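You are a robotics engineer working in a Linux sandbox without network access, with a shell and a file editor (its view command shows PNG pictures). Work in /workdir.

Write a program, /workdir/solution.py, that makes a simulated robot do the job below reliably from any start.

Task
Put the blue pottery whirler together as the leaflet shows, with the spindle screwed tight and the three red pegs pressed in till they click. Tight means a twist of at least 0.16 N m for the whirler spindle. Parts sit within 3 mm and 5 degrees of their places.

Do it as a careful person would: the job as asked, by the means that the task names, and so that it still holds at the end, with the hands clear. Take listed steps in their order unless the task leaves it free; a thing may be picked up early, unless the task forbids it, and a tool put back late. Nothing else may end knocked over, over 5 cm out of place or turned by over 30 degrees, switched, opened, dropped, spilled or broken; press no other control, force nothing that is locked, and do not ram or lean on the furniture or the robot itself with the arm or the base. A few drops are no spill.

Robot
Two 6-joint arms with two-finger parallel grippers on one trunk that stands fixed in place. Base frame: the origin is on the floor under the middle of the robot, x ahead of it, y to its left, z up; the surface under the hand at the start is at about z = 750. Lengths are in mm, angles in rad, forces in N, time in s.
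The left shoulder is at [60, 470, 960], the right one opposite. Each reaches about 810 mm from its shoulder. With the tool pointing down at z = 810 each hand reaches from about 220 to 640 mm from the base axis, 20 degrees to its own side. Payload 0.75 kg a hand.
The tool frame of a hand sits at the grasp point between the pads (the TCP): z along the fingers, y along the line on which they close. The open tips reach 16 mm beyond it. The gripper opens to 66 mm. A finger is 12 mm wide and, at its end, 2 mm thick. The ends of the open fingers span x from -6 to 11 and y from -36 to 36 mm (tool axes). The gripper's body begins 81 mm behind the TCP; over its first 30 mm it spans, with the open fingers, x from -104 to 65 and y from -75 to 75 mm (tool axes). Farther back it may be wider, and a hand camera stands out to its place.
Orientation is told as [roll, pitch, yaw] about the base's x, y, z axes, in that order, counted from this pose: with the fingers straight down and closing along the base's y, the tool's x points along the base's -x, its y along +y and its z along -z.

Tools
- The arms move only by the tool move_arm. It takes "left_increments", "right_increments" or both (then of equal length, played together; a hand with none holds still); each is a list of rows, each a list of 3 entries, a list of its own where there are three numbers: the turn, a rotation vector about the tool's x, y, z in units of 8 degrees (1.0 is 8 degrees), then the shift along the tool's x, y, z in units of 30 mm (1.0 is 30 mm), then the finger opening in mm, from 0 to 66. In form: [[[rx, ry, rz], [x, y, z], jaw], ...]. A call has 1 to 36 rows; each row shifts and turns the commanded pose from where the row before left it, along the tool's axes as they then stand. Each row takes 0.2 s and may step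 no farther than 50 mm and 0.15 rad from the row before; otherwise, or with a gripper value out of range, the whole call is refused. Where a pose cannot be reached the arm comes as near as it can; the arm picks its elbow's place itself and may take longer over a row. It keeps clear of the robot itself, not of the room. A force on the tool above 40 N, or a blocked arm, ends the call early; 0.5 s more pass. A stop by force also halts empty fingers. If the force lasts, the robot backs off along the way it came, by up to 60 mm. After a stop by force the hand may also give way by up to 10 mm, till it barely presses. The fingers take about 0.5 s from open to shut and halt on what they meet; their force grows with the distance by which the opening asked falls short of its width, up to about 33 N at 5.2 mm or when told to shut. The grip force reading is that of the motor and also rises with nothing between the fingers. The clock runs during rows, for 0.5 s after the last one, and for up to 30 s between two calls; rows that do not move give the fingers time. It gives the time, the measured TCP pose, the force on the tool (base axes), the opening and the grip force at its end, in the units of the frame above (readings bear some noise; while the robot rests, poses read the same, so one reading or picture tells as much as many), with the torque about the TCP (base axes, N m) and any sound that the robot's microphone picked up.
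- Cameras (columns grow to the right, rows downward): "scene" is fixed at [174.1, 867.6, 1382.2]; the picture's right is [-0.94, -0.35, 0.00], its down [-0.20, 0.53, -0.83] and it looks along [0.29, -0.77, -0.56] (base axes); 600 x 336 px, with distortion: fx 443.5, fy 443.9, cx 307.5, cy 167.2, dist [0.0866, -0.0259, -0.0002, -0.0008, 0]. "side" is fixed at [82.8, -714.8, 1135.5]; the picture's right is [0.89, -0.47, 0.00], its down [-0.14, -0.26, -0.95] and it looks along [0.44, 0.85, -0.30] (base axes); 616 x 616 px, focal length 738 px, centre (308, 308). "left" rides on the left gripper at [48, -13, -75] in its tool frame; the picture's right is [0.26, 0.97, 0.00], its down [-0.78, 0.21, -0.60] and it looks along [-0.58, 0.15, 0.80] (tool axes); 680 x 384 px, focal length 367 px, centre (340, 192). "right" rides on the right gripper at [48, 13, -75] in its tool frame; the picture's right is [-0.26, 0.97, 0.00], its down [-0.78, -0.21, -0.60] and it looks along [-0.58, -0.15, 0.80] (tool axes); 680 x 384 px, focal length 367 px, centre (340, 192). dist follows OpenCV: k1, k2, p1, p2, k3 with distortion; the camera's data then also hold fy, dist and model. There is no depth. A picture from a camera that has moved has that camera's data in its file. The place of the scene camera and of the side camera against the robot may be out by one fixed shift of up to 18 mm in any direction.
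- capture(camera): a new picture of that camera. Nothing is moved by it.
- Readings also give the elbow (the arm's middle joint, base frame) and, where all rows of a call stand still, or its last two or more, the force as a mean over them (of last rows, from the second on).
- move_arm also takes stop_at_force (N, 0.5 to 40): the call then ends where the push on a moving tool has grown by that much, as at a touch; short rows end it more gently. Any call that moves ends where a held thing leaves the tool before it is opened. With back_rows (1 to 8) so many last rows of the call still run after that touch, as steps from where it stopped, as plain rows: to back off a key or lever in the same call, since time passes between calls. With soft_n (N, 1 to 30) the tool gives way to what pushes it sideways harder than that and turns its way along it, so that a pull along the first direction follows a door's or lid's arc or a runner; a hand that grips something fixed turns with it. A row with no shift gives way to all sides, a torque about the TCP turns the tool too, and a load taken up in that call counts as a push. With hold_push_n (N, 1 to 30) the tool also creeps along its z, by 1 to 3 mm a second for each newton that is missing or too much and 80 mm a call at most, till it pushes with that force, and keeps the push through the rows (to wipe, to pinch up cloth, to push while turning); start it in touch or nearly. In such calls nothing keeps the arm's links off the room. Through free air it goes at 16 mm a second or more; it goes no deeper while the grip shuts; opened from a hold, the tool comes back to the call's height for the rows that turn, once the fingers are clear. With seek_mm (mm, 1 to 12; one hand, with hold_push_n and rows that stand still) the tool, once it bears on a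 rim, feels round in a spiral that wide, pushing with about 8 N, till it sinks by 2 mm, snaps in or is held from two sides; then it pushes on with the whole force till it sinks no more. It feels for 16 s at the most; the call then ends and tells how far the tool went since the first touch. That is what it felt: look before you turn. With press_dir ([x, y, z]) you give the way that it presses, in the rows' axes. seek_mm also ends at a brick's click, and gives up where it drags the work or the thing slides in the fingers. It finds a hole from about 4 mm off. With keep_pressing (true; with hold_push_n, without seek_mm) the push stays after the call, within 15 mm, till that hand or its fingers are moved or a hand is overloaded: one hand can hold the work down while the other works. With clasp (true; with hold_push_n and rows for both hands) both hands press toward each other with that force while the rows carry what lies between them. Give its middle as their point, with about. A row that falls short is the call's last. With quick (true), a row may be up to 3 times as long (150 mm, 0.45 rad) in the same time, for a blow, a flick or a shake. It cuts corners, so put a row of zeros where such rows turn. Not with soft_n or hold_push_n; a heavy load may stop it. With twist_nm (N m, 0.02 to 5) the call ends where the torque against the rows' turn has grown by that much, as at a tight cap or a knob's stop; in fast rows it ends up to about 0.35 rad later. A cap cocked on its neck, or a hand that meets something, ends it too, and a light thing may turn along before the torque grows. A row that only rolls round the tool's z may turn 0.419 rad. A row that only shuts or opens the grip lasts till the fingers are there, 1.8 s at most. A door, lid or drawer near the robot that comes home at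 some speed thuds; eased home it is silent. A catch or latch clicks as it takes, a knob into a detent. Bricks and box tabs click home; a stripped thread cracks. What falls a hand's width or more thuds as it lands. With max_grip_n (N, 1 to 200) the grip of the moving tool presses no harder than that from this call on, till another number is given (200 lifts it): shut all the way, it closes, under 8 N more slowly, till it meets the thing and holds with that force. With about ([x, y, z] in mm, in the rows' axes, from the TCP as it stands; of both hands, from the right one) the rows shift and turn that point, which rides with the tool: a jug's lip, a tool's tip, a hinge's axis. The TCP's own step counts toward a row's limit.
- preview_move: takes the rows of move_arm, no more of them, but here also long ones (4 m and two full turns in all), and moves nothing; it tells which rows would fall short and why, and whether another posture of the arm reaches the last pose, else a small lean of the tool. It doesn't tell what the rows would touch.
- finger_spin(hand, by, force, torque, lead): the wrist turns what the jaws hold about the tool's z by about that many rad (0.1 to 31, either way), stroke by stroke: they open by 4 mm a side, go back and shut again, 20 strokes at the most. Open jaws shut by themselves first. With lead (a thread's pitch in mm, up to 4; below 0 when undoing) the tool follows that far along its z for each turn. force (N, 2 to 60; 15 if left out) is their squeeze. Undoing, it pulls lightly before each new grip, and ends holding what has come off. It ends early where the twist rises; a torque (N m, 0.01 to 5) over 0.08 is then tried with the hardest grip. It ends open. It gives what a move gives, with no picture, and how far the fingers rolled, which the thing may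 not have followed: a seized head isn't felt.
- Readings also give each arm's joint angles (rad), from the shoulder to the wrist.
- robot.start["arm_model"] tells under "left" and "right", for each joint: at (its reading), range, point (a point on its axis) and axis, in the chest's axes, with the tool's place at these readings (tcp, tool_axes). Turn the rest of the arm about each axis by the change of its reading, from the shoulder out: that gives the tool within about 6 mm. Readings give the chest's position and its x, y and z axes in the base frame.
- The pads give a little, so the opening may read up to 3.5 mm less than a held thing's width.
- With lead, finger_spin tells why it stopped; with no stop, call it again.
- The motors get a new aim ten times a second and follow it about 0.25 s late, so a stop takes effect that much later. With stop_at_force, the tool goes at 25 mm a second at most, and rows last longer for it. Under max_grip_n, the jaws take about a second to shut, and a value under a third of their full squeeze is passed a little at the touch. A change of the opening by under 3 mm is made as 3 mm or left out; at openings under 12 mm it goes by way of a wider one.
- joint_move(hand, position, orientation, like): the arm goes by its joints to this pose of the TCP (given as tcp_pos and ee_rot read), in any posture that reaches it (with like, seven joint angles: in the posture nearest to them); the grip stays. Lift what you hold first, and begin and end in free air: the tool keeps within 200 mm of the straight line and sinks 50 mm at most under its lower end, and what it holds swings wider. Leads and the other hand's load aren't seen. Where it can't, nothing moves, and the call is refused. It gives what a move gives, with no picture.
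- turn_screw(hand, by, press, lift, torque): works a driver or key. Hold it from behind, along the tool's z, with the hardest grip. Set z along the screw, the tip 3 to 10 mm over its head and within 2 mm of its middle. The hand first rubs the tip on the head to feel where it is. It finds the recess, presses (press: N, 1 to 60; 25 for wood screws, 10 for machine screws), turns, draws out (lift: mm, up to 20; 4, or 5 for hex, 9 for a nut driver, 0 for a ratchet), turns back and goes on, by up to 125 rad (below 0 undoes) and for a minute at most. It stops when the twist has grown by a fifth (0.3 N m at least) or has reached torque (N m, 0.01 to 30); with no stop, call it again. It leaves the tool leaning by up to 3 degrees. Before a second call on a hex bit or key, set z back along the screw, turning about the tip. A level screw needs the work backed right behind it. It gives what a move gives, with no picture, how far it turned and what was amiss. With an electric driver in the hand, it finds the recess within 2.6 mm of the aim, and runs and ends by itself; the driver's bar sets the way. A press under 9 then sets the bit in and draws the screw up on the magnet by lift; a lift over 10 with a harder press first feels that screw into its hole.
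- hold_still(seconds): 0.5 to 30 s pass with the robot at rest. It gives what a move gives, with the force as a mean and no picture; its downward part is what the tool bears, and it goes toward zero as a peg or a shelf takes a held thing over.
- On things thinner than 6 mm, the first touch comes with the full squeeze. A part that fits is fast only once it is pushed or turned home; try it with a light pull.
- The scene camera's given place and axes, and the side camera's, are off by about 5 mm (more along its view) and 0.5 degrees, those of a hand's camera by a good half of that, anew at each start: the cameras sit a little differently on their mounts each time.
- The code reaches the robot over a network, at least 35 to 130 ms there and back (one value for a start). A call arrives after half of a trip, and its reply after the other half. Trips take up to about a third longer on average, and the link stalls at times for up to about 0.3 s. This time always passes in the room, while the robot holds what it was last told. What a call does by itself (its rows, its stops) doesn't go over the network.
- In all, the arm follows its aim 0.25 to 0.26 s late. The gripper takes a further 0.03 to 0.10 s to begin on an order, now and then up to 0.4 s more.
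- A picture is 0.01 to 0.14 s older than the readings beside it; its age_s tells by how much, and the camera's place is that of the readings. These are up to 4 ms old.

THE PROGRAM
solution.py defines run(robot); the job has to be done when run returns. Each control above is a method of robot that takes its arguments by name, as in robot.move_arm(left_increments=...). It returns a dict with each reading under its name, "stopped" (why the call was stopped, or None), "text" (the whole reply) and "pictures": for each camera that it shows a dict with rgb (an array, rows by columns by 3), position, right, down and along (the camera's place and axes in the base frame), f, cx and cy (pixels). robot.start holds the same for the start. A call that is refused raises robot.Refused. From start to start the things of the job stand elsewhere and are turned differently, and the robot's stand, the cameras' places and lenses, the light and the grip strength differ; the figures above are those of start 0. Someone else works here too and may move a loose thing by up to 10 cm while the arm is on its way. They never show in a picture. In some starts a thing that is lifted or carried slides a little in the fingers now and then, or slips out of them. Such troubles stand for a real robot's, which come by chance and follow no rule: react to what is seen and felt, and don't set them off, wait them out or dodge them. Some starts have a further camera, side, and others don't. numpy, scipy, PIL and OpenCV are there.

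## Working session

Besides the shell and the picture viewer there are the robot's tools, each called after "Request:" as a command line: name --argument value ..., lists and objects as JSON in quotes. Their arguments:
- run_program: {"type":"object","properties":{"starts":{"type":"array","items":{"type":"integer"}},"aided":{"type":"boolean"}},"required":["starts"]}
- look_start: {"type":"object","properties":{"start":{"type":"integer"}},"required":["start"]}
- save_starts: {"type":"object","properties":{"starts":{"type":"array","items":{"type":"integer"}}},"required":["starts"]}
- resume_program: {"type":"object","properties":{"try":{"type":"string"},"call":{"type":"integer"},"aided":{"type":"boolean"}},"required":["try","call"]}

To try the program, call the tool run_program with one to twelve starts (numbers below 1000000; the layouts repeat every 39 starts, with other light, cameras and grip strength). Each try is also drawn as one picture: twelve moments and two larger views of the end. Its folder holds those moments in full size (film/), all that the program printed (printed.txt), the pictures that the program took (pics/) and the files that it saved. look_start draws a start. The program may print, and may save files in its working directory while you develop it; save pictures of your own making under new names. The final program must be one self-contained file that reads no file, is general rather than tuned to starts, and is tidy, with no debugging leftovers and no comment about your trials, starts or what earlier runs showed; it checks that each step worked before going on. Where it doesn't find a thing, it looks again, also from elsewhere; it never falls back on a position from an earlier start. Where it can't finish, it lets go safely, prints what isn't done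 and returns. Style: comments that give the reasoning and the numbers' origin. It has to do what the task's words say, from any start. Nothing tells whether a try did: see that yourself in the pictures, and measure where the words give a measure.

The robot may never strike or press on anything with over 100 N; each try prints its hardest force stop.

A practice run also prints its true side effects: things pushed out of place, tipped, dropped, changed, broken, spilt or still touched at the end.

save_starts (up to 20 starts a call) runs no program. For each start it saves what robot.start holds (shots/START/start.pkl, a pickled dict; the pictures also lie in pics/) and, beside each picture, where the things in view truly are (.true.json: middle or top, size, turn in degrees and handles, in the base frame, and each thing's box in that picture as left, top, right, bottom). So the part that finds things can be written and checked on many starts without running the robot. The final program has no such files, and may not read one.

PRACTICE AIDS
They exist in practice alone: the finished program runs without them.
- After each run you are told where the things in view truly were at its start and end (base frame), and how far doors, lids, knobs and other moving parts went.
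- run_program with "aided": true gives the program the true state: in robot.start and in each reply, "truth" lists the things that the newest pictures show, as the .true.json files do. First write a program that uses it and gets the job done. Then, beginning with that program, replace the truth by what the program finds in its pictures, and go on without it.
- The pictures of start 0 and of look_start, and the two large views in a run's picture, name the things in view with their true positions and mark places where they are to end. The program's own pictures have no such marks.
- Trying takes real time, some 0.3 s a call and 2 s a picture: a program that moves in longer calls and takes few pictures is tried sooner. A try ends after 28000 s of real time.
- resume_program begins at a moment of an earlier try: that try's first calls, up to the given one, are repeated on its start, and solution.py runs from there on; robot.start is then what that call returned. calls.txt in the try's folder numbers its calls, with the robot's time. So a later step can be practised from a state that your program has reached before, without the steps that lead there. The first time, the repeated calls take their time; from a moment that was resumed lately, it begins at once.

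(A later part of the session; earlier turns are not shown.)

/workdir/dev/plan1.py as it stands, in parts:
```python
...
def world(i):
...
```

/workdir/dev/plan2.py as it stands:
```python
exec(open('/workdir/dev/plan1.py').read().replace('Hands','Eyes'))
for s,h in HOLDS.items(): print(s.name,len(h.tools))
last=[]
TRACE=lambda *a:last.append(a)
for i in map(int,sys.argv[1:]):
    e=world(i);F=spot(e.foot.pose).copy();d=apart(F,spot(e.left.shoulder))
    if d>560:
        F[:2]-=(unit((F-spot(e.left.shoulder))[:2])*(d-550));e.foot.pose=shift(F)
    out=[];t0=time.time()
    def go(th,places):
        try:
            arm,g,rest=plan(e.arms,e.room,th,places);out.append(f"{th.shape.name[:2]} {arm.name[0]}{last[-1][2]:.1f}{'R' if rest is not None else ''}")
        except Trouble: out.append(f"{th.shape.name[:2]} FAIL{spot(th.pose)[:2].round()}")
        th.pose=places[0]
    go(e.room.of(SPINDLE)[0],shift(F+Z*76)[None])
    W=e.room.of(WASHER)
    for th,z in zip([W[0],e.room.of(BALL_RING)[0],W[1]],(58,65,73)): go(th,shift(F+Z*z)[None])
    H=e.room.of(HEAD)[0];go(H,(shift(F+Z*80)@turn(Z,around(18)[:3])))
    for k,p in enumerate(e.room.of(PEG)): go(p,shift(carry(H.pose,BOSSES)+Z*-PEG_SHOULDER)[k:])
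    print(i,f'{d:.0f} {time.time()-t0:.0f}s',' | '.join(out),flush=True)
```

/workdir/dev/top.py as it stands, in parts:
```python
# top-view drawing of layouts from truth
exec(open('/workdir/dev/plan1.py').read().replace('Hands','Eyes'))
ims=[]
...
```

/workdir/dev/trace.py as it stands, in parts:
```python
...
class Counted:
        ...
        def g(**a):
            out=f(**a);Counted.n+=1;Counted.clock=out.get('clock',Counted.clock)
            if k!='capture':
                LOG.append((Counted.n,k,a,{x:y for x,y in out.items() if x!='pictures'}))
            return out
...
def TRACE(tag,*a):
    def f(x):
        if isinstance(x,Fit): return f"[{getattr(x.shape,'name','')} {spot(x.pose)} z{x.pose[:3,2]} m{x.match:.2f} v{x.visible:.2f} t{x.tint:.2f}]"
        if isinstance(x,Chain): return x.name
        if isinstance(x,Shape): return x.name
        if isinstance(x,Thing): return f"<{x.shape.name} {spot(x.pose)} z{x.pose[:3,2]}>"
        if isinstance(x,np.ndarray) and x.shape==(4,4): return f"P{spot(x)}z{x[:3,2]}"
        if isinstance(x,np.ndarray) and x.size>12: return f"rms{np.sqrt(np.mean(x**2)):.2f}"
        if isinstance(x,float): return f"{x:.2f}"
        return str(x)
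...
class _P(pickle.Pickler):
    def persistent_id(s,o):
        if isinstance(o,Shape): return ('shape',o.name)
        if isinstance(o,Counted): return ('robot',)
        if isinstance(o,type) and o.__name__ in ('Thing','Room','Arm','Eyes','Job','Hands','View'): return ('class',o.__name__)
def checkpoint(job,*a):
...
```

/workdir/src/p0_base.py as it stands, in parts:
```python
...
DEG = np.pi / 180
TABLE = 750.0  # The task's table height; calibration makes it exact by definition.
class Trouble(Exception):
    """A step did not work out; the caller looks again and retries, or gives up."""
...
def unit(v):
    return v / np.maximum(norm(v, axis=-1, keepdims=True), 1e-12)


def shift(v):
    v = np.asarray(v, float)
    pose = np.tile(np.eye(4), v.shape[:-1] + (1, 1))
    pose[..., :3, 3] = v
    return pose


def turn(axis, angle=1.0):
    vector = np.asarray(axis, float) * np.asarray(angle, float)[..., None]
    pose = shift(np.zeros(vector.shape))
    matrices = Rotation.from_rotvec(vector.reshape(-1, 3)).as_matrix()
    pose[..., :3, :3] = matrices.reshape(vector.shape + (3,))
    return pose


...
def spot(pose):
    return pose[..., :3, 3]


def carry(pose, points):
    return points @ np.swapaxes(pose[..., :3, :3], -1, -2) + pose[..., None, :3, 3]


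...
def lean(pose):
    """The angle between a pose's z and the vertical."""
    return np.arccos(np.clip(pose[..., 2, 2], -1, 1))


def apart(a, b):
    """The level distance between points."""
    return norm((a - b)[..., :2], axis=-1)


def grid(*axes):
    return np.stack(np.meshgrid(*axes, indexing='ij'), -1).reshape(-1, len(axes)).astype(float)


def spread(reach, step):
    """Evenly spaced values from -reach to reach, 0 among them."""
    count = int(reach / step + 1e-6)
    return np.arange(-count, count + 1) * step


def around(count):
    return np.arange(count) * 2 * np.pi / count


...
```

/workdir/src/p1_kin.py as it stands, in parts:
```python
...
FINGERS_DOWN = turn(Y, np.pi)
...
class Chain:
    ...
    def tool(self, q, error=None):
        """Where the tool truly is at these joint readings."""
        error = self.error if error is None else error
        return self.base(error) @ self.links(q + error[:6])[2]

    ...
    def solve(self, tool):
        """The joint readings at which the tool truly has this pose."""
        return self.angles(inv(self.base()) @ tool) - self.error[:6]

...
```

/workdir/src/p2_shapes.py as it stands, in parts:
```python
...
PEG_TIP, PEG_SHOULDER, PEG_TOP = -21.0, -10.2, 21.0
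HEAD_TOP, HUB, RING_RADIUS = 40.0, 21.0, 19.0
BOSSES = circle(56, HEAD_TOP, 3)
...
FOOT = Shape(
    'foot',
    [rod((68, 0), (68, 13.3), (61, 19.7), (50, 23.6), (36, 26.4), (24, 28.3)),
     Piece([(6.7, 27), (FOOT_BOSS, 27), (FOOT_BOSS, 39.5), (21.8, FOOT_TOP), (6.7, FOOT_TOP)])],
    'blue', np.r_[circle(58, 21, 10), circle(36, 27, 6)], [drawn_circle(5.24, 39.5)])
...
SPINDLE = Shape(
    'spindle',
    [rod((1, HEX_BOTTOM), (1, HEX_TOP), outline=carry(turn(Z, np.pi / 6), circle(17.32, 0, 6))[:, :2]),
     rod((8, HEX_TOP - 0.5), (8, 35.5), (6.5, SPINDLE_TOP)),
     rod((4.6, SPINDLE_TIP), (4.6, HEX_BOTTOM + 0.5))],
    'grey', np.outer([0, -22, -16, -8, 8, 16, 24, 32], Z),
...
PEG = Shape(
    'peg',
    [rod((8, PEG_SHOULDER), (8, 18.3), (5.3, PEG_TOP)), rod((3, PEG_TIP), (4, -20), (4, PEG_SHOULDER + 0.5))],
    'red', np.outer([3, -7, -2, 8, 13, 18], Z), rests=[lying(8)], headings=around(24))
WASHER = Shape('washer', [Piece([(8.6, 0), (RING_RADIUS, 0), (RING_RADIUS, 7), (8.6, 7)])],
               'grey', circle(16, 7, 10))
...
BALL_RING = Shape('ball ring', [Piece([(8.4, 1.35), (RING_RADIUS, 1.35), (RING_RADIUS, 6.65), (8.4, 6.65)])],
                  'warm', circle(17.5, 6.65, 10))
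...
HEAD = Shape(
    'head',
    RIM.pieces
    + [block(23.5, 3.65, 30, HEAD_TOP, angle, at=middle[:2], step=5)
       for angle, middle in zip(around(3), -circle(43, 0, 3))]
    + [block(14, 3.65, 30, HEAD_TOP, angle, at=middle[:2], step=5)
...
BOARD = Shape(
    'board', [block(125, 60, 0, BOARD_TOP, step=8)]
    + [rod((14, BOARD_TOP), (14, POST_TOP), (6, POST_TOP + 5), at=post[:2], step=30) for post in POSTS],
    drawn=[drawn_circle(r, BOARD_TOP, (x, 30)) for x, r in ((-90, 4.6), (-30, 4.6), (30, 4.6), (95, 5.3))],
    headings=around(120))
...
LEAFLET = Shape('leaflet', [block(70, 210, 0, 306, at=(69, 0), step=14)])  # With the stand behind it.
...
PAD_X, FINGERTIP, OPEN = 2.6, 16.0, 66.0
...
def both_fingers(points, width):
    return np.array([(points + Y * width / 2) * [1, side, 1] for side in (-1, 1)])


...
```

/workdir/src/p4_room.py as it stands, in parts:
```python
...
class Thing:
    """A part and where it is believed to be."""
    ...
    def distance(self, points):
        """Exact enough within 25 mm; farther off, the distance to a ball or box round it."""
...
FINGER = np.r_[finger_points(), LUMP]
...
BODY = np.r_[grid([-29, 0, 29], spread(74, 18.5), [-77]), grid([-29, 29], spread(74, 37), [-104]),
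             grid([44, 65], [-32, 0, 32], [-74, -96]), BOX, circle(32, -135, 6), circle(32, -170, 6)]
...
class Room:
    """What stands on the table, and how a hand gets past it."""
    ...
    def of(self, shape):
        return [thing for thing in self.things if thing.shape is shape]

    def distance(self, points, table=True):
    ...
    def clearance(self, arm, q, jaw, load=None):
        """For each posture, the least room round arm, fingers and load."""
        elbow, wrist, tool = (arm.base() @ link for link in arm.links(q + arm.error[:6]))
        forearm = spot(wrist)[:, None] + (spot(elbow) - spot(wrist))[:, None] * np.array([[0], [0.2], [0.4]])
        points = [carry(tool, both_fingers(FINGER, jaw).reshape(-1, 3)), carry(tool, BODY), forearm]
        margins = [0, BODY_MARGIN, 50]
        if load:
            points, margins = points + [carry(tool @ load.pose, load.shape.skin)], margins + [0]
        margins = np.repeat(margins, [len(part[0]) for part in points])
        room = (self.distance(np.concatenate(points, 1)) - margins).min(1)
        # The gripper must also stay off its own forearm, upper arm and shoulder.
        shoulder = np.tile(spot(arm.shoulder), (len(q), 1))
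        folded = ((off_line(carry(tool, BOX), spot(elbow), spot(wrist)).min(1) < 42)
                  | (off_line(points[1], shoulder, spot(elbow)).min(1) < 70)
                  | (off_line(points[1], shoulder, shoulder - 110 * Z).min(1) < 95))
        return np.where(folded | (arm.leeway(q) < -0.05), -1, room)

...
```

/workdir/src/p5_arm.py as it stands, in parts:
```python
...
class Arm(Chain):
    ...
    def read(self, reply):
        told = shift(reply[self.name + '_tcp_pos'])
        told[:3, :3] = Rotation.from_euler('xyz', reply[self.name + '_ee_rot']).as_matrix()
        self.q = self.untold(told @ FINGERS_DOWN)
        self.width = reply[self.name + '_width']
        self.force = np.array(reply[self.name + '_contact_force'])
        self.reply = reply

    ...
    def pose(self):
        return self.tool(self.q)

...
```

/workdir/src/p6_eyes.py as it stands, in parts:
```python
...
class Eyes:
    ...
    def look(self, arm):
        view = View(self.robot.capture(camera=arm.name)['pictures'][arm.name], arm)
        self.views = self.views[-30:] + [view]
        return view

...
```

View /tmp/a.png

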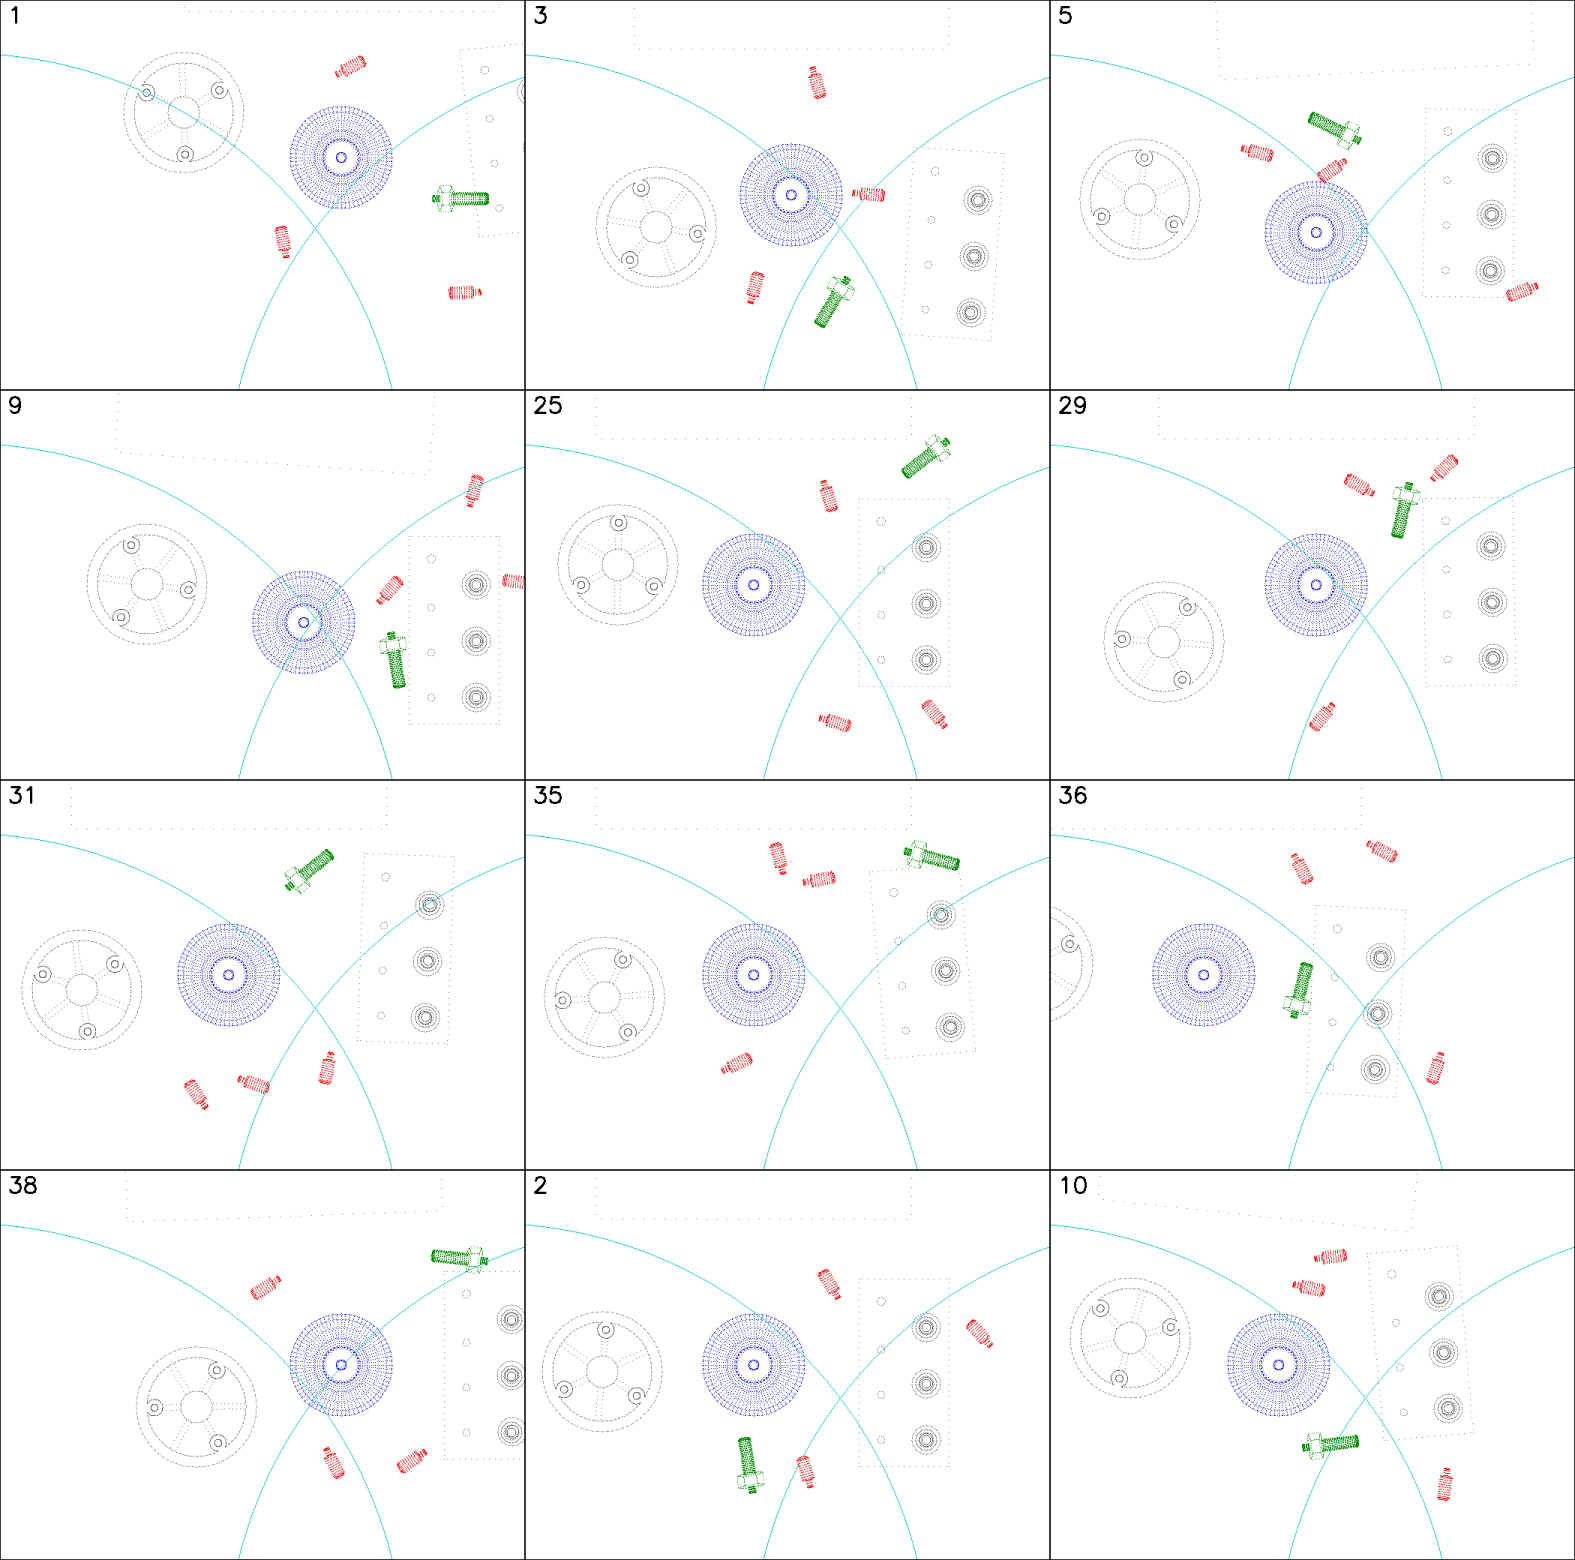

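```bash
cd /workdir; cat > src/p7_plan.py <<'E'
# ------------------------------------------------------------ planning grips

class Hold:
    """One way to pinch a part, given in the part's frame; it may be spun about the part's axis.

    The pinched point is at height on that axis, and the tool is tilted about the
    line of the pinch. thickness lies between the pads, each finger stays gap off
    it on the way there, and the tips reach depth beyond it. Where room is short,
    the hand comes in off centre (slide) or across (skew), and the closing fingers
    bring the part round.
    """

    def __init__(self, thickness, gap, depth, height, tilt, slide=0.0, skew=0.0, cost=0.0, lengthwise=False):
        self.thickness, self.pad = thickness, np.array([PAD_X, 0, FINGERTIP - depth])
        self.jaw = thickness + 2 * gap + 0.4 * abs(skew)
        self.cost = cost + 0.25 * abs(slide) + 0.05 * abs(skew)
        pinch = turn(X, np.pi / 2 * lengthwise) @ FINGERS_DOWN @ turn(Y, tilt * DEG) @ shift(-self.pad)
        self.tool = shift(height * Z) @ pinch
        self.entry = shift(height * Z) @ turn(X, skew * DEG) @ shift(slide * Y) @ pinch

    def suits(self, shape):
        """Whether the fingers miss the rest of the part, on the way in and when shut."""
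        way = self.entry @ shift(np.outer([0, -8, -16, -24], Z))
        fingers = [carry(way[:, None], both_fingers(FINGER, self.jaw)), carry(self.tool, both_fingers(FINGER, self.thickness + 4))]
        return min(shape.distance(points).min() for points in fingers) > 0.9


def both_ways(*sizes):
    return np.unique(np.r_[sizes, np.negative(sizes)])


def pin_holds(thickness, gap, depth, heights, cost=0.0):
    """Spindle and pegs lie flat and end upright, so a tool tilted by about 45 degrees to their
    axis is equally far from the vertical at both ends of the way. Larger tilts serve to
    lay them down elsewhere."""
    plain = grid(heights, both_ways(42, 46, 50, 55, 60, 66, 78, 90, 104, 118, 132), [0], [0])
    tilts = both_ways(46, 60, 75, 90, 105, 120, 134)
    awkward = np.r_[grid(heights, tilts, both_ways(gap - 2), [0]), grid(heights[:1], tilts, [0], both_ways(18, 36))]
    return [Hold(thickness, gap, depth, *way, cost + 0.02 * abs(way[0] - heights[0])) for way in np.r_[plain, awkward]]


HOLDS = {
    SPINDLE: pin_holds(16, 8, 4.5, [4, 14, 24]) + pin_holds(34.6, 6, 5, [-20], 1.0),
    PEG: pin_holds(16, 7, 3.2, [5, 11]) + [Hold(42, 6, 3.5, 0, tilt, cost=0.5, lengthwise=True) for tilt in (0, 180)],
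    WASHER: [Hold(38, 7, 4, 3.5, tilt) for tilt in both_ways(0, 8, 16, 24, 32, 40, 46)],
    BALL_RING: [Hold(38, 7, 4.5, 4, tilt) for tilt in both_ways(0, 8, 16, 24, 32, 40, 46)],
    # The spokes leave room for 8 mm of fingertip beside the hub.
    HEAD: [Hold(42, 6, 7.5, HEAD_TOP, tilt) for tilt in both_ways(0, 4, 8)],
}
HOLDS = {shape: [hold for hold in holds if hold.suits(shape)] for shape, holds in HOLDS.items()}
BACK_OFF = 70.0  # From this far before a grip, the hand takes a last look.
DETOUR = 2.5     # The cost of laying a part down and taking it anew, on the scale of effort.


def effort(arm, tools, jaws, things, askew=0.4):
    """How awkward tool poses are (inf: impossible), with the ways back along the tool and straight up."""
    costs = np.full(tools.shape[:-2], np.inf)
    # Fingers that close askew to the table would scrape it with one tip.
    chosen = (tools[..., 2, 2] < -0.3) & (np.abs(tools[..., 2, 1]) < askew)
    tools, jaws = tools[chosen], np.broadcast_to(jaws, chosen.shape)[chosen]
    if len(tools):
        q = arm.solve(np.array([tools, tools @ shift(-20 * Z), shift(55 * Z) @ tools, tools @ shift(-BACK_OFF * Z)]))
        leeway, room = arm.leeway(q).min(0), Room(things, unknown=0.0)
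        least = np.where((leeway > 0) & (np.abs(q - q[0]).max((0, 2)) < 0.7), 7.0, 0.0)
        for postures, opening, reserve in zip(q, (jaws, jaws, jaws, np.full(len(jaws), OPEN)), (0, 0, 3, 3)):
            good = least > 0.6
            if good.any():
                least[good] = np.minimum(least[good], room.clearance(arm, postures[good], opening[good]) - reserve)
        cost = (0.12 * (7 - least) + 3 * np.maximum(0.25 - leeway, 0) + 3 * np.abs(tools[:, 2, 1])
                + 0.15 * np.abs(q[0, :, 3]) + 1.3 * (np.pi - lean(tools)) ** 2)
        costs[chosen] = np.where(least > 0.6, cost, np.inf)
    return costs


def best_spins(arm, shape, poses, grips, jaws, things, askew=0.4):
    """For each pose of a part and each grip: the least effort, and the spin about its axis that gives it."""
    spins = turn(Z, around(6 if shape is HEAD else 72))
    costs = effort(arm, poses[:, None, None] @ spins @ np.array(grips)[:, None], np.array(jaws)[:, None], things, askew)
    return costs.min(2), spins[costs.argmin(2)]


def free_places(arms, room, thing, count=12):
    """Poses in which a part could lie free on the table, first those that both hands reach best."""
    # The table begins about 420 in front of the leaflet and is wider than it.
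    places = spot(room.of(LEAFLET)[0].pose) * [1, 1, 0] + grid(np.arange(-360, -100, 12), spread(260, 12), [TABLE])
    others = Room([other for other in room.things if other is not thing])
    room_there = np.min([others.distance(places + height * Z, table=False) for height in (8, 32)], 0)
    places, chosen = places[room_there > min(thing.shape.radius + 20, 90)], []
    reach = np.max([apart(places, spot(arm.shoulder)) for arm in arms], 0)
    for place in places[np.argsort(reach)]:
        if len(chosen) < count and all(apart(place, other) > 55 for other in chosen):
            chosen.append(place)
    headings = around(12) if thing.shape in (PEG, SPINDLE) else [0.0]
    return (shift(np.reshape(chosen, (-1, 1, 3))) @ turn(Z, headings) @ thing.shape.rests[0]).reshape(-1, 4, 4)


def plan(arms, room, thing, places):
    """How to get a part to one of places: arm, hold, its spin, and where to lay the part down first (or None)."""
    things, options = [other for other in room.things if other is not thing], []

    def costs(arm, poses, holds, grip='tool', askew=0.4):
        return best_spins(arm, thing.shape, poses, [getattr(hold, grip) for hold in holds], [hold.jaw for hold in holds],
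                          things, askew)

    holds = np.array(HOLDS[thing.shape])
    own = np.array([hold.cost for hold in holds])
    takes = {arm: [column[0] for column in costs(arm, thing.pose[None], holds, 'entry')] for arm in arms}
    puts = {arm: costs(arm, places, holds)[0].min(0) + own for arm in arms}
    for arm, (take, spins) in takes.items():
        k = (take + puts[arm]).argmin()
        options.append((take[k] + puts[arm][k], arm, holds[k], spins[k], None))
    rests = free_places(arms, room, thing) if min(option[0] for option in options) > 2 + DETOUR else []
    if len(rests):
        onward = np.full(len(rests), 12.0)  # Even without a way on from there, a better place is a gain.
        for arm in arms:
            few = np.argsort(puts[arm])[:10]
            onward = np.minimum(onward, (costs(arm, rests, holds[few], askew=0.01)[0] + puts[arm][few]).min(1))
        for arm, (take, spins) in takes.items():
            few = np.argsort(take + own)[:10]
            totals = (take + own)[few] + costs(arm, rests, holds[few], askew=0.01)[0] + onward[:, None] + DETOUR
            where, k = np.unravel_index(totals.argmin(), totals.shape)
            options.append((totals.min(), arm, holds[few[k]], spins[few[k]], rests[where]))
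    total, *best = min(options, key=lambda option: option[0])
    TRACE('plan', thing, total, best[0], best[1], best[3])
    if np.isinf(total):
        raise Trouble(f'no way to take the {thing.shape.name}')
    return best


E
python3 - <<'E'
p='/workdir/src/p4_room.py';s=open(p).read()
s=s.replace("""        points = [carry(tool, both_fingers(FINGER, jaw).reshape(-1, 3)), carry(tool, BODY), forearm]
""","""        fingers = both_fingers(FINGER, np.reshape(jaw, (-1, 1, 1)))
        points = [np.concatenate([carry(tool, finger) for finger in fingers], 1), carry(tool, BODY), forearm]
""")
open(p,'w').write(s)
p='/workdir/dev/trace.py';s=open(p).read()
s=s.replace("        if isinstance(x,Chain)","        if isinstance(x,Hold): return f'H(w{x.thickness:.0f} jaw{x.jaw:.0f} h{carry(x.tool,x.pad[None])[0,2]:.0f} tilt{np.arctan2(x.tool[0,2],-x.tool[2,2])/DEG:.0f} c{x.cost:.1f})'\n        if isinstance(x,Chain)")
s=s.replace("'Hands','View')","'Hands','View','Hold')")
open(p,'w').write(s)
p='/workdir/dev/plan2.py';s=open(p).read()
s=s.replace("len(h.tools)","len(h)").replace("arm,g,rest=plan","arm,g,sp,rest=plan").replace("""{'R' if rest is not None else ''}")""","""{'R' if rest is not None else ''}"+(f'(w{g.thickness:.0f} j{g.jaw:.0f} c{g.cost:.1f})' if g.cost>.45 else ''))""")
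open(p,'w').write(s)
E
(OMP_NUM_THREADS=1 python3 dev/plan2.py $(seq 0 2 38) > /tmp/p0.txt 2>&1 &  OMP_NUM_THREADS=1 python3 dev/plan2.py $(seq 1 2 38) > /tmp/p1.txt 2>&1; wait); cat /tmp/p0.txt /tmp/p1.txt | sort -n | sed 's/| wa.*he l0..//'
```

```text
Still running in the background as job /tmp/bash_jobs.1000/37543830d689 (pid 4067).
```

```bash
sleep 60; cat /tmp/p0.txt /tmp/p1.txt | sort -n | sed 's/| wa.*he l0..//'
```

```text
0 535 38s sp r3.8(w35 j47 c1.0)  | pe l5.2R | pe l4.1(w16 j44 c1.8) | pe r6.5R(w42 j54 c0.5)
ball ring 13
ball ring 13
head 5
head 5
peg 158
peg 158
spindle 264
spindle 264
washer 13
washer 13
1 676 43s sp r1.6  | pe r6.9R(w42 j54 c0.5) | pe FAIL[397.  42.] | pe r2.2
2 535 39s sp l2.6  | pe r5.8R | pe r10.6R(w16 j44 c1.8) | pe l5.2R
3 569 39s sp l3.3  | pe r2.2 | pe l5.4R | pe FAIL[610.  31.]
4 535 40s sp l3.5  | pe r2.3 | pe FAIL[565.  81.] | pe FAIL[510.  12.]
5 535 50s sp l4.0(w16 j39 c0.9)  | pe l5.5R | pe FAIL[494.  43.] | pe r4.7(w16 j44 c1.8)
6 569 49s sp r2.3  | pe l9.0R(w16 j44 c1.8) | pe r6.4R | pe r2.4
7 535 45s sp l2.2  | pe r2.3 | pe FAIL[574.  95.] | pe FAIL[560.  37.]
8 605 36s sp r4.2(w16 j39 c0.9)  | pe r3.0 | pe r3.2 | pe l5.2R
9 574 48s sp r5.4(w16 j32 c1.5)  | pe r4.7(w16 j44 c1.8) | pe r5.4R | pe r2.5
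10 535 37s sp r2.5  | pe FAIL[563.  75.] | pe FAIL[604.  46.] | pe r2.5
11 535 36s sp r3.6  | pe r3.2 | pe r2.2 | pe FAIL[612.  97.]
12 535 44s sp r5.2(w35 j47 c1.0)  | pe l2.7 | pe r2.3 | pe r4.8R
13 535 38s sp l2.3  | pe r7.1R(w42 j54 c0.5) | pe l3.4 | pe FAIL[594.  64.]
14 535 32s sp r2.8  | pe FAIL[572.  77.] | pe r4.3(w16 j37 c0.9) | pe r2.4
15 535 37s sp r1.7  | pe r2.3 | pe l4.1(w16 j44 c1.8) | pe r2.2
16 535 33s sp r3.4  | pe r2.6 | pe FAIL[577. 117.] | pe l3.6(w16 j37 c0.9)
17 535 37s sp l5.5R  | pe r3.7 | pe r3.0 | pe l4.0(w16 j44 c1.8)
18 535 35s sp r2.7  | pe l3.0 | pe r4.3(w16 j44 c1.8) | pe r8.6R(w16 j44 c1.8)
19 535 38s sp l2.5  | pe r6.5R | pe l2.2 | pe l2.3
20 535 37s sp l4.8R  | pe l3.0 | pe FAIL[559.  57.] | pe r2.9
21 606 37s sp r6.7(w35 j61 c2.8)  | pe r2.3 | pe r3.1 | pe r2.4
22 535 38s sp l2.8  | pe r3.6 | pe r6.6R | pe l2.4
23 535 37s sp l5.6(w16 j39 c0.9)  | pe r3.2 | pe FAIL[539.   1.] | pe l5.2R
24 535 40s sp r7.0R(w35 j47 c1.0)  | pe FAIL[566. 134.] | pe l4.6(w16 j44 c1.8) | pe r2.3
25 535 35s sp r7.3(w35 j61 c2.8)  | pe r2.9 | pe r4.8(w16 j44 c1.8) | pe r2.3
26 614 54s sp r3.8  | pe r3.5 | pe l4.6(w16 j37 c0.9) | pe l4.7(w16 j37 c0.9)
27 474 42s sp FAIL[512. -86.]  | pe l2.6 | pe FAIL[607. 143.] | pe l2.4
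28 535 69s sp r1.6  | pe r2.3 | pe r15.5R | pe l5.2R
29 569 64s sp r3.2  | pe l4.7R | pe r6.5R(w42 j54 c0.5) | pe FAIL[592.   7.]
```

```bash
cd /workdir; pkill -f plan2.py; python3 - <<'E'
p='/workdir/src/p7_plan.py';s=open(p).read()
a=s.index("def free_places");
s=s[:a]+'''def free_places(arms, things, shape, count=12):
    """Poses in which a part could lie free on the table, first those that both hands reach best."""
    room = Room(things)
    # The table begins about 420 in front of the leaflet and is wider than it.
    places = spot(room.of(LEAFLET)[0].pose) * [1, 1, 0] + grid(np.arange(-360, -100, 12), spread(260, 12), [TABLE])
    room_there = np.min([room.distance(places + height * Z, table=False) for height in (8, 32, 110)], 0)
    places, chosen = places[room_there > min(shape.radius + 20, 90)], []
    reach = np.max([apart(places, spot(arm.shoulder)) for arm in arms], 0)
    for place in places[np.argsort(reach)]:
        if len(chosen) < count and all(apart(place, other) > 50 for other in chosen):
            chosen.append(place)
    headings = around(12) if shape in (PEG, SPINDLE) else [0.0]
    return (shift(np.reshape(chosen, (-1, 1, 3))) @ turn(Z, headings) @ shape.rests[0]).reshape(-1, 4, 4)


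def plan(arms, thing, places, now, later):
    """How to get a part to one of places: arm, hold, its spin, and where to lay the part down first (or None).

    now are the things round it at present, later those when its turn comes.
    """
    def costs(arm, poses, holds, things, grip='tool', askew=0.4):
        grips, jaws = zip(*[(getattr(hold, grip), hold.jaw) for hold in holds])
        return best_spins(arm, thing.shape, poses, grips, jaws, things, askew)

    holds, options = np.array(HOLDS[thing.shape]), []
    own = np.array([hold.cost for hold in holds])
    plain = np.array([np.array_equal(hold.tool, hold.entry) for hold in holds])
    # Holds that differ only in how the hand comes in are alike at the place.
    _, first, alike = np.unique([hold.tool.round(3) for hold in holds], True, True, axis=0)
    puts = {arm: costs(arm, places, holds[first], later)[0].min(0)[alike.ravel()] + own for arm in arms}
    for arm in arms:
        usable = np.flatnonzero(np.isfinite(puts[arm]))
        if len(usable):
            (take,), (spins,) = costs(arm, thing.pose[None], holds[usable], later, 'entry')
            k = (take + puts[arm][usable]).argmin()
            options.append((take[k] + puts[arm][usable[k]], arm, holds[usable[k]], spins[k], None))
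    if not any(option[0] < 2 + DETOUR for option in options):
        rests = free_places(arms, set(now + later), thing.shape)
        onward = np.full(len(rests), 12.0)  # Even without a way on from there, a better place is a gain.
        for arm in arms if len(rests) else []:
            few = np.argsort(puts[arm] + 9 * ~plain)[:6]
            onward = np.minimum(onward, (costs(arm, rests, holds[few], later, askew=0.01)[0] + puts[arm][few]).min(1))
        rests, onward = rests[np.argsort(onward)[:60]], np.sort(onward)[:60]
        for arm in arms if len(rests) else []:
            (take,), (spins,) = costs(arm, thing.pose[None], holds, now, 'entry')
            few = np.argsort(take + own)[:8]
            totals = (take + own)[few] + costs(arm, rests, holds[few], now, askew=0.01)[0] + onward[:, None] + DETOUR
            where, k = np.unravel_index(totals.argmin(), totals.shape)
            options.append((totals.min(), arm, holds[few[k]], spins[few[k]], rests[where]))
    total, *best = min(options, key=lambda option: option[0], default=[np.inf])
    TRACE('plan', thing, total, *best)
    if np.isinf(total):
        raise Trouble(f'no way to take the {thing.shape.name}')
    return best


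'''
open(p,'w').write(s)
E
cat > dev/plan2.py <<'E'
exec(open('/workdir/dev/plan1.py').read().replace('Hands','Eyes'))
last=[]
TRACE=lambda *a:last.append(a)
for i in map(int,sys.argv[1:]):
    e=world(i);F=spot(e.foot.pose).copy();d=apart(F,spot(e.left.shoulder))
    if d>560:
        F[:2]-=(unit((F-spot(e.left.shoulder))[:2])*(d-550));e.foot.pose=shift(F)
    out=[];t0=time.time()
    def go(th,places,later=None):
        now=[t for t in e.room.things if t is not th]
        for k in range(3):
          try:
            arm,g,sp,rest=plan(e.arms,th,places,now,now if later is None else [t for t in later if t is not th]);out.append(f"{th.shape.name[:2]} {arm.name[0]}{last[-1][2]:.1f}{'R' if rest is not None else ''}"+(f'(w{g.thickness:.0f} j{g.jaw:.0f})' if g.cost>.45 else ''))
            if rest is None: break
            th.pose=rest
            if last[-1][2]<12: break
          except Trouble: out.append(f"{th.shape.name[:2]} FAIL{spot(th.pose)[:2].round()}");break
        if later is None: th.pose=places[0]
    H=e.room.of(HEAD)[0];top=Thing(HEAD,shift(F+Z*80));B=shift(carry(top.pose,BOSSES)+Z*-PEG_SHOULDER)
    go(e.room.of(SPINDLE)[0],shift(F+Z*76)[None])
    for p in e.room.of(PEG): go(p,B,[t for t in e.room.things if t.shape in(FOOT,BOARD,PEG,LEAFLET)]+[top])
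    H.pose=top.pose;out.append('|');e.room.things=[t for t in e.room.things if t.shape not in(WASHER,BALL_RING)]
    for k,p in enumerate(sorted(e.room.of(PEG),key=lambda p:p.pose[1,3])): go(p,B[::-1][k:])
    print(i,f'{d:.0f} {time.time()-t0:.0f}s',' '.join(out),flush=True)
E
(OMP_NUM_THREADS=1 timeout 560 python3 dev/plan2.py 1 3 4 5 7 9 10 11 13 14 16 20 > /tmp/p0.txt 2>&1 &  OMP_NUM_THREADS=1 timeout 560 python3 dev/plan2.py 23 24 27 28 29 30 31 32 33 35 36 37 38 > /tmp/p1.txt 2>&1; wait); cat /tmp/p0.txt /tmp/p1.txt | sort -n
```

```text
1 676 40s sp r1.6 pe r6.9R(w42 j54) pe FAIL[397.  42.] pe r2.2 | pe r2.2 pe r2.2 pe FAIL[397.  42.]
3 569 33s sp l3.3 pe r2.2 pe l4.7R pe FAIL[610.  31.] | pe r2.2 pe FAIL[610.  31.] pe l2.2
4 535 29s sp l3.5 pe r2.3 pe l6.0R pe l6.4R | pe r2.3 pe l2.1 pe l2.2
5 535 33s sp l4.0(w16 j39) pe l4.9R pe l7.8R(w16 j37) pe r4.7(w16 j44) | pe r4.7(w16 j44) pe l2.1 pe l2.2
7 535 26s sp l2.2 pe r2.3 pe l5.9R pe l6.7R | pe r2.3 pe l2.1 pe l2.2
9 574 34s sp r5.4(w16 j32) pe r4.7(w16 j44) pe r5.5R pe r2.5 | pe r2.5 pe r4.7(w16 j44) pe l2.4
10 535 23s sp r2.5 pe l6.7R pe l8.2R(w16 j37) pe r2.5 | pe r2.5 pe l2.1 pe l2.2
11 535 22s sp r3.6 pe r3.2 pe r2.2 pe l6.1R | pe r2.2 pe r3.4 pe l2.2
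13 535 25s sp l2.3 pe r7.3R(w42 j54) pe l3.4 pe l7.1R | pe r2.4 pe l3.4 pe l2.2
14 535 25s sp r2.8 pe l6.8R pe r4.3(w16 j37) pe r2.4 | pe r2.4 pe r4.5(w16 j37) pe l2.2
16 535 26s sp r3.4 pe r2.6 pe l5.8R pe l3.6(w16 j37) | pe r2.6 pe l3.6(w16 j37) pe l2.1
20 535 28s sp l4.8R pe l3.0 pe l6.8R pe r2.9 | pe r2.9 pe l3.0 pe l2.2
23 535 32s sp l5.6(w16 j39) pe r3.2 pe l7.1R pe l4.7R | pe r3.2 pe l2.2 pe l2.2
24 535 35s sp r7.3R(w35 j47) pe l5.5R pe l4.7(w16 j44) pe r2.3 | pe r2.3 pe l4.7(w16 j44) pe l2.2
27 474 26s sp FAIL[512. -86.] pe l2.6 pe l5.9R pe l2.3 | pe l2.6 pe l2.1 pe l2.4
28 535 34s sp r1.6 pe r2.3 pe r6.1R pe l4.7R | pe r2.3 pe l2.3 pe l2.2
29 569 28s sp r3.2 pe l4.8R pe r6.7R(w42 j54) pe r9.0R | pe r2.4 pe l2.3 pe l2.2
30 535 35s sp r2.3 pe r6.0R pe r2.2 pe l5.2R | pe r2.2 pe r3.0 pe l2.2
31 535 22s sp l7.9R(w35 j47) pe l4.0(w16 j44) pe l2.3 pe l2.3 | pe l2.3 pe l2.3 pe l4.1(w16 j44)
32 640 24s sp r2.9 pe r2.1 pe r2.1 pe FAIL[377.  64.] | pe r2.1 pe r2.1 pe FAIL[377.  64.]
33 535 24s sp r2.7 pe l6.3R pe l2.3 pe l2.3 | pe l2.3 pe l2.3 pe l2.2
35 535 26s sp r3.1 pe l7.0R(w42 j54) pe l4.7R pe l8.2R(w16 j37) | pe r2.2 pe l2.1 pe l2.2
36 474 26s sp l8.4R(w35 j54) pe r4.0 pe l6.4R(w42 j54) pe r2.5 | pe r2.5 pe r8.7R pe l2.2
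37 535 27s sp l5.9R pe r7.1R(w42 j54) pe l3.1(w16 j37) pe l3.1 | pe l3.1(w16 j37) pe r2.4 pe l3.1
38 644 29s sp r8.2R(w16 j32) pe r2.4 pe l3.3(w16 j37) pe r3.1 | pe r3.1 pe r2.6 pe l3.3(w16 j37)
```

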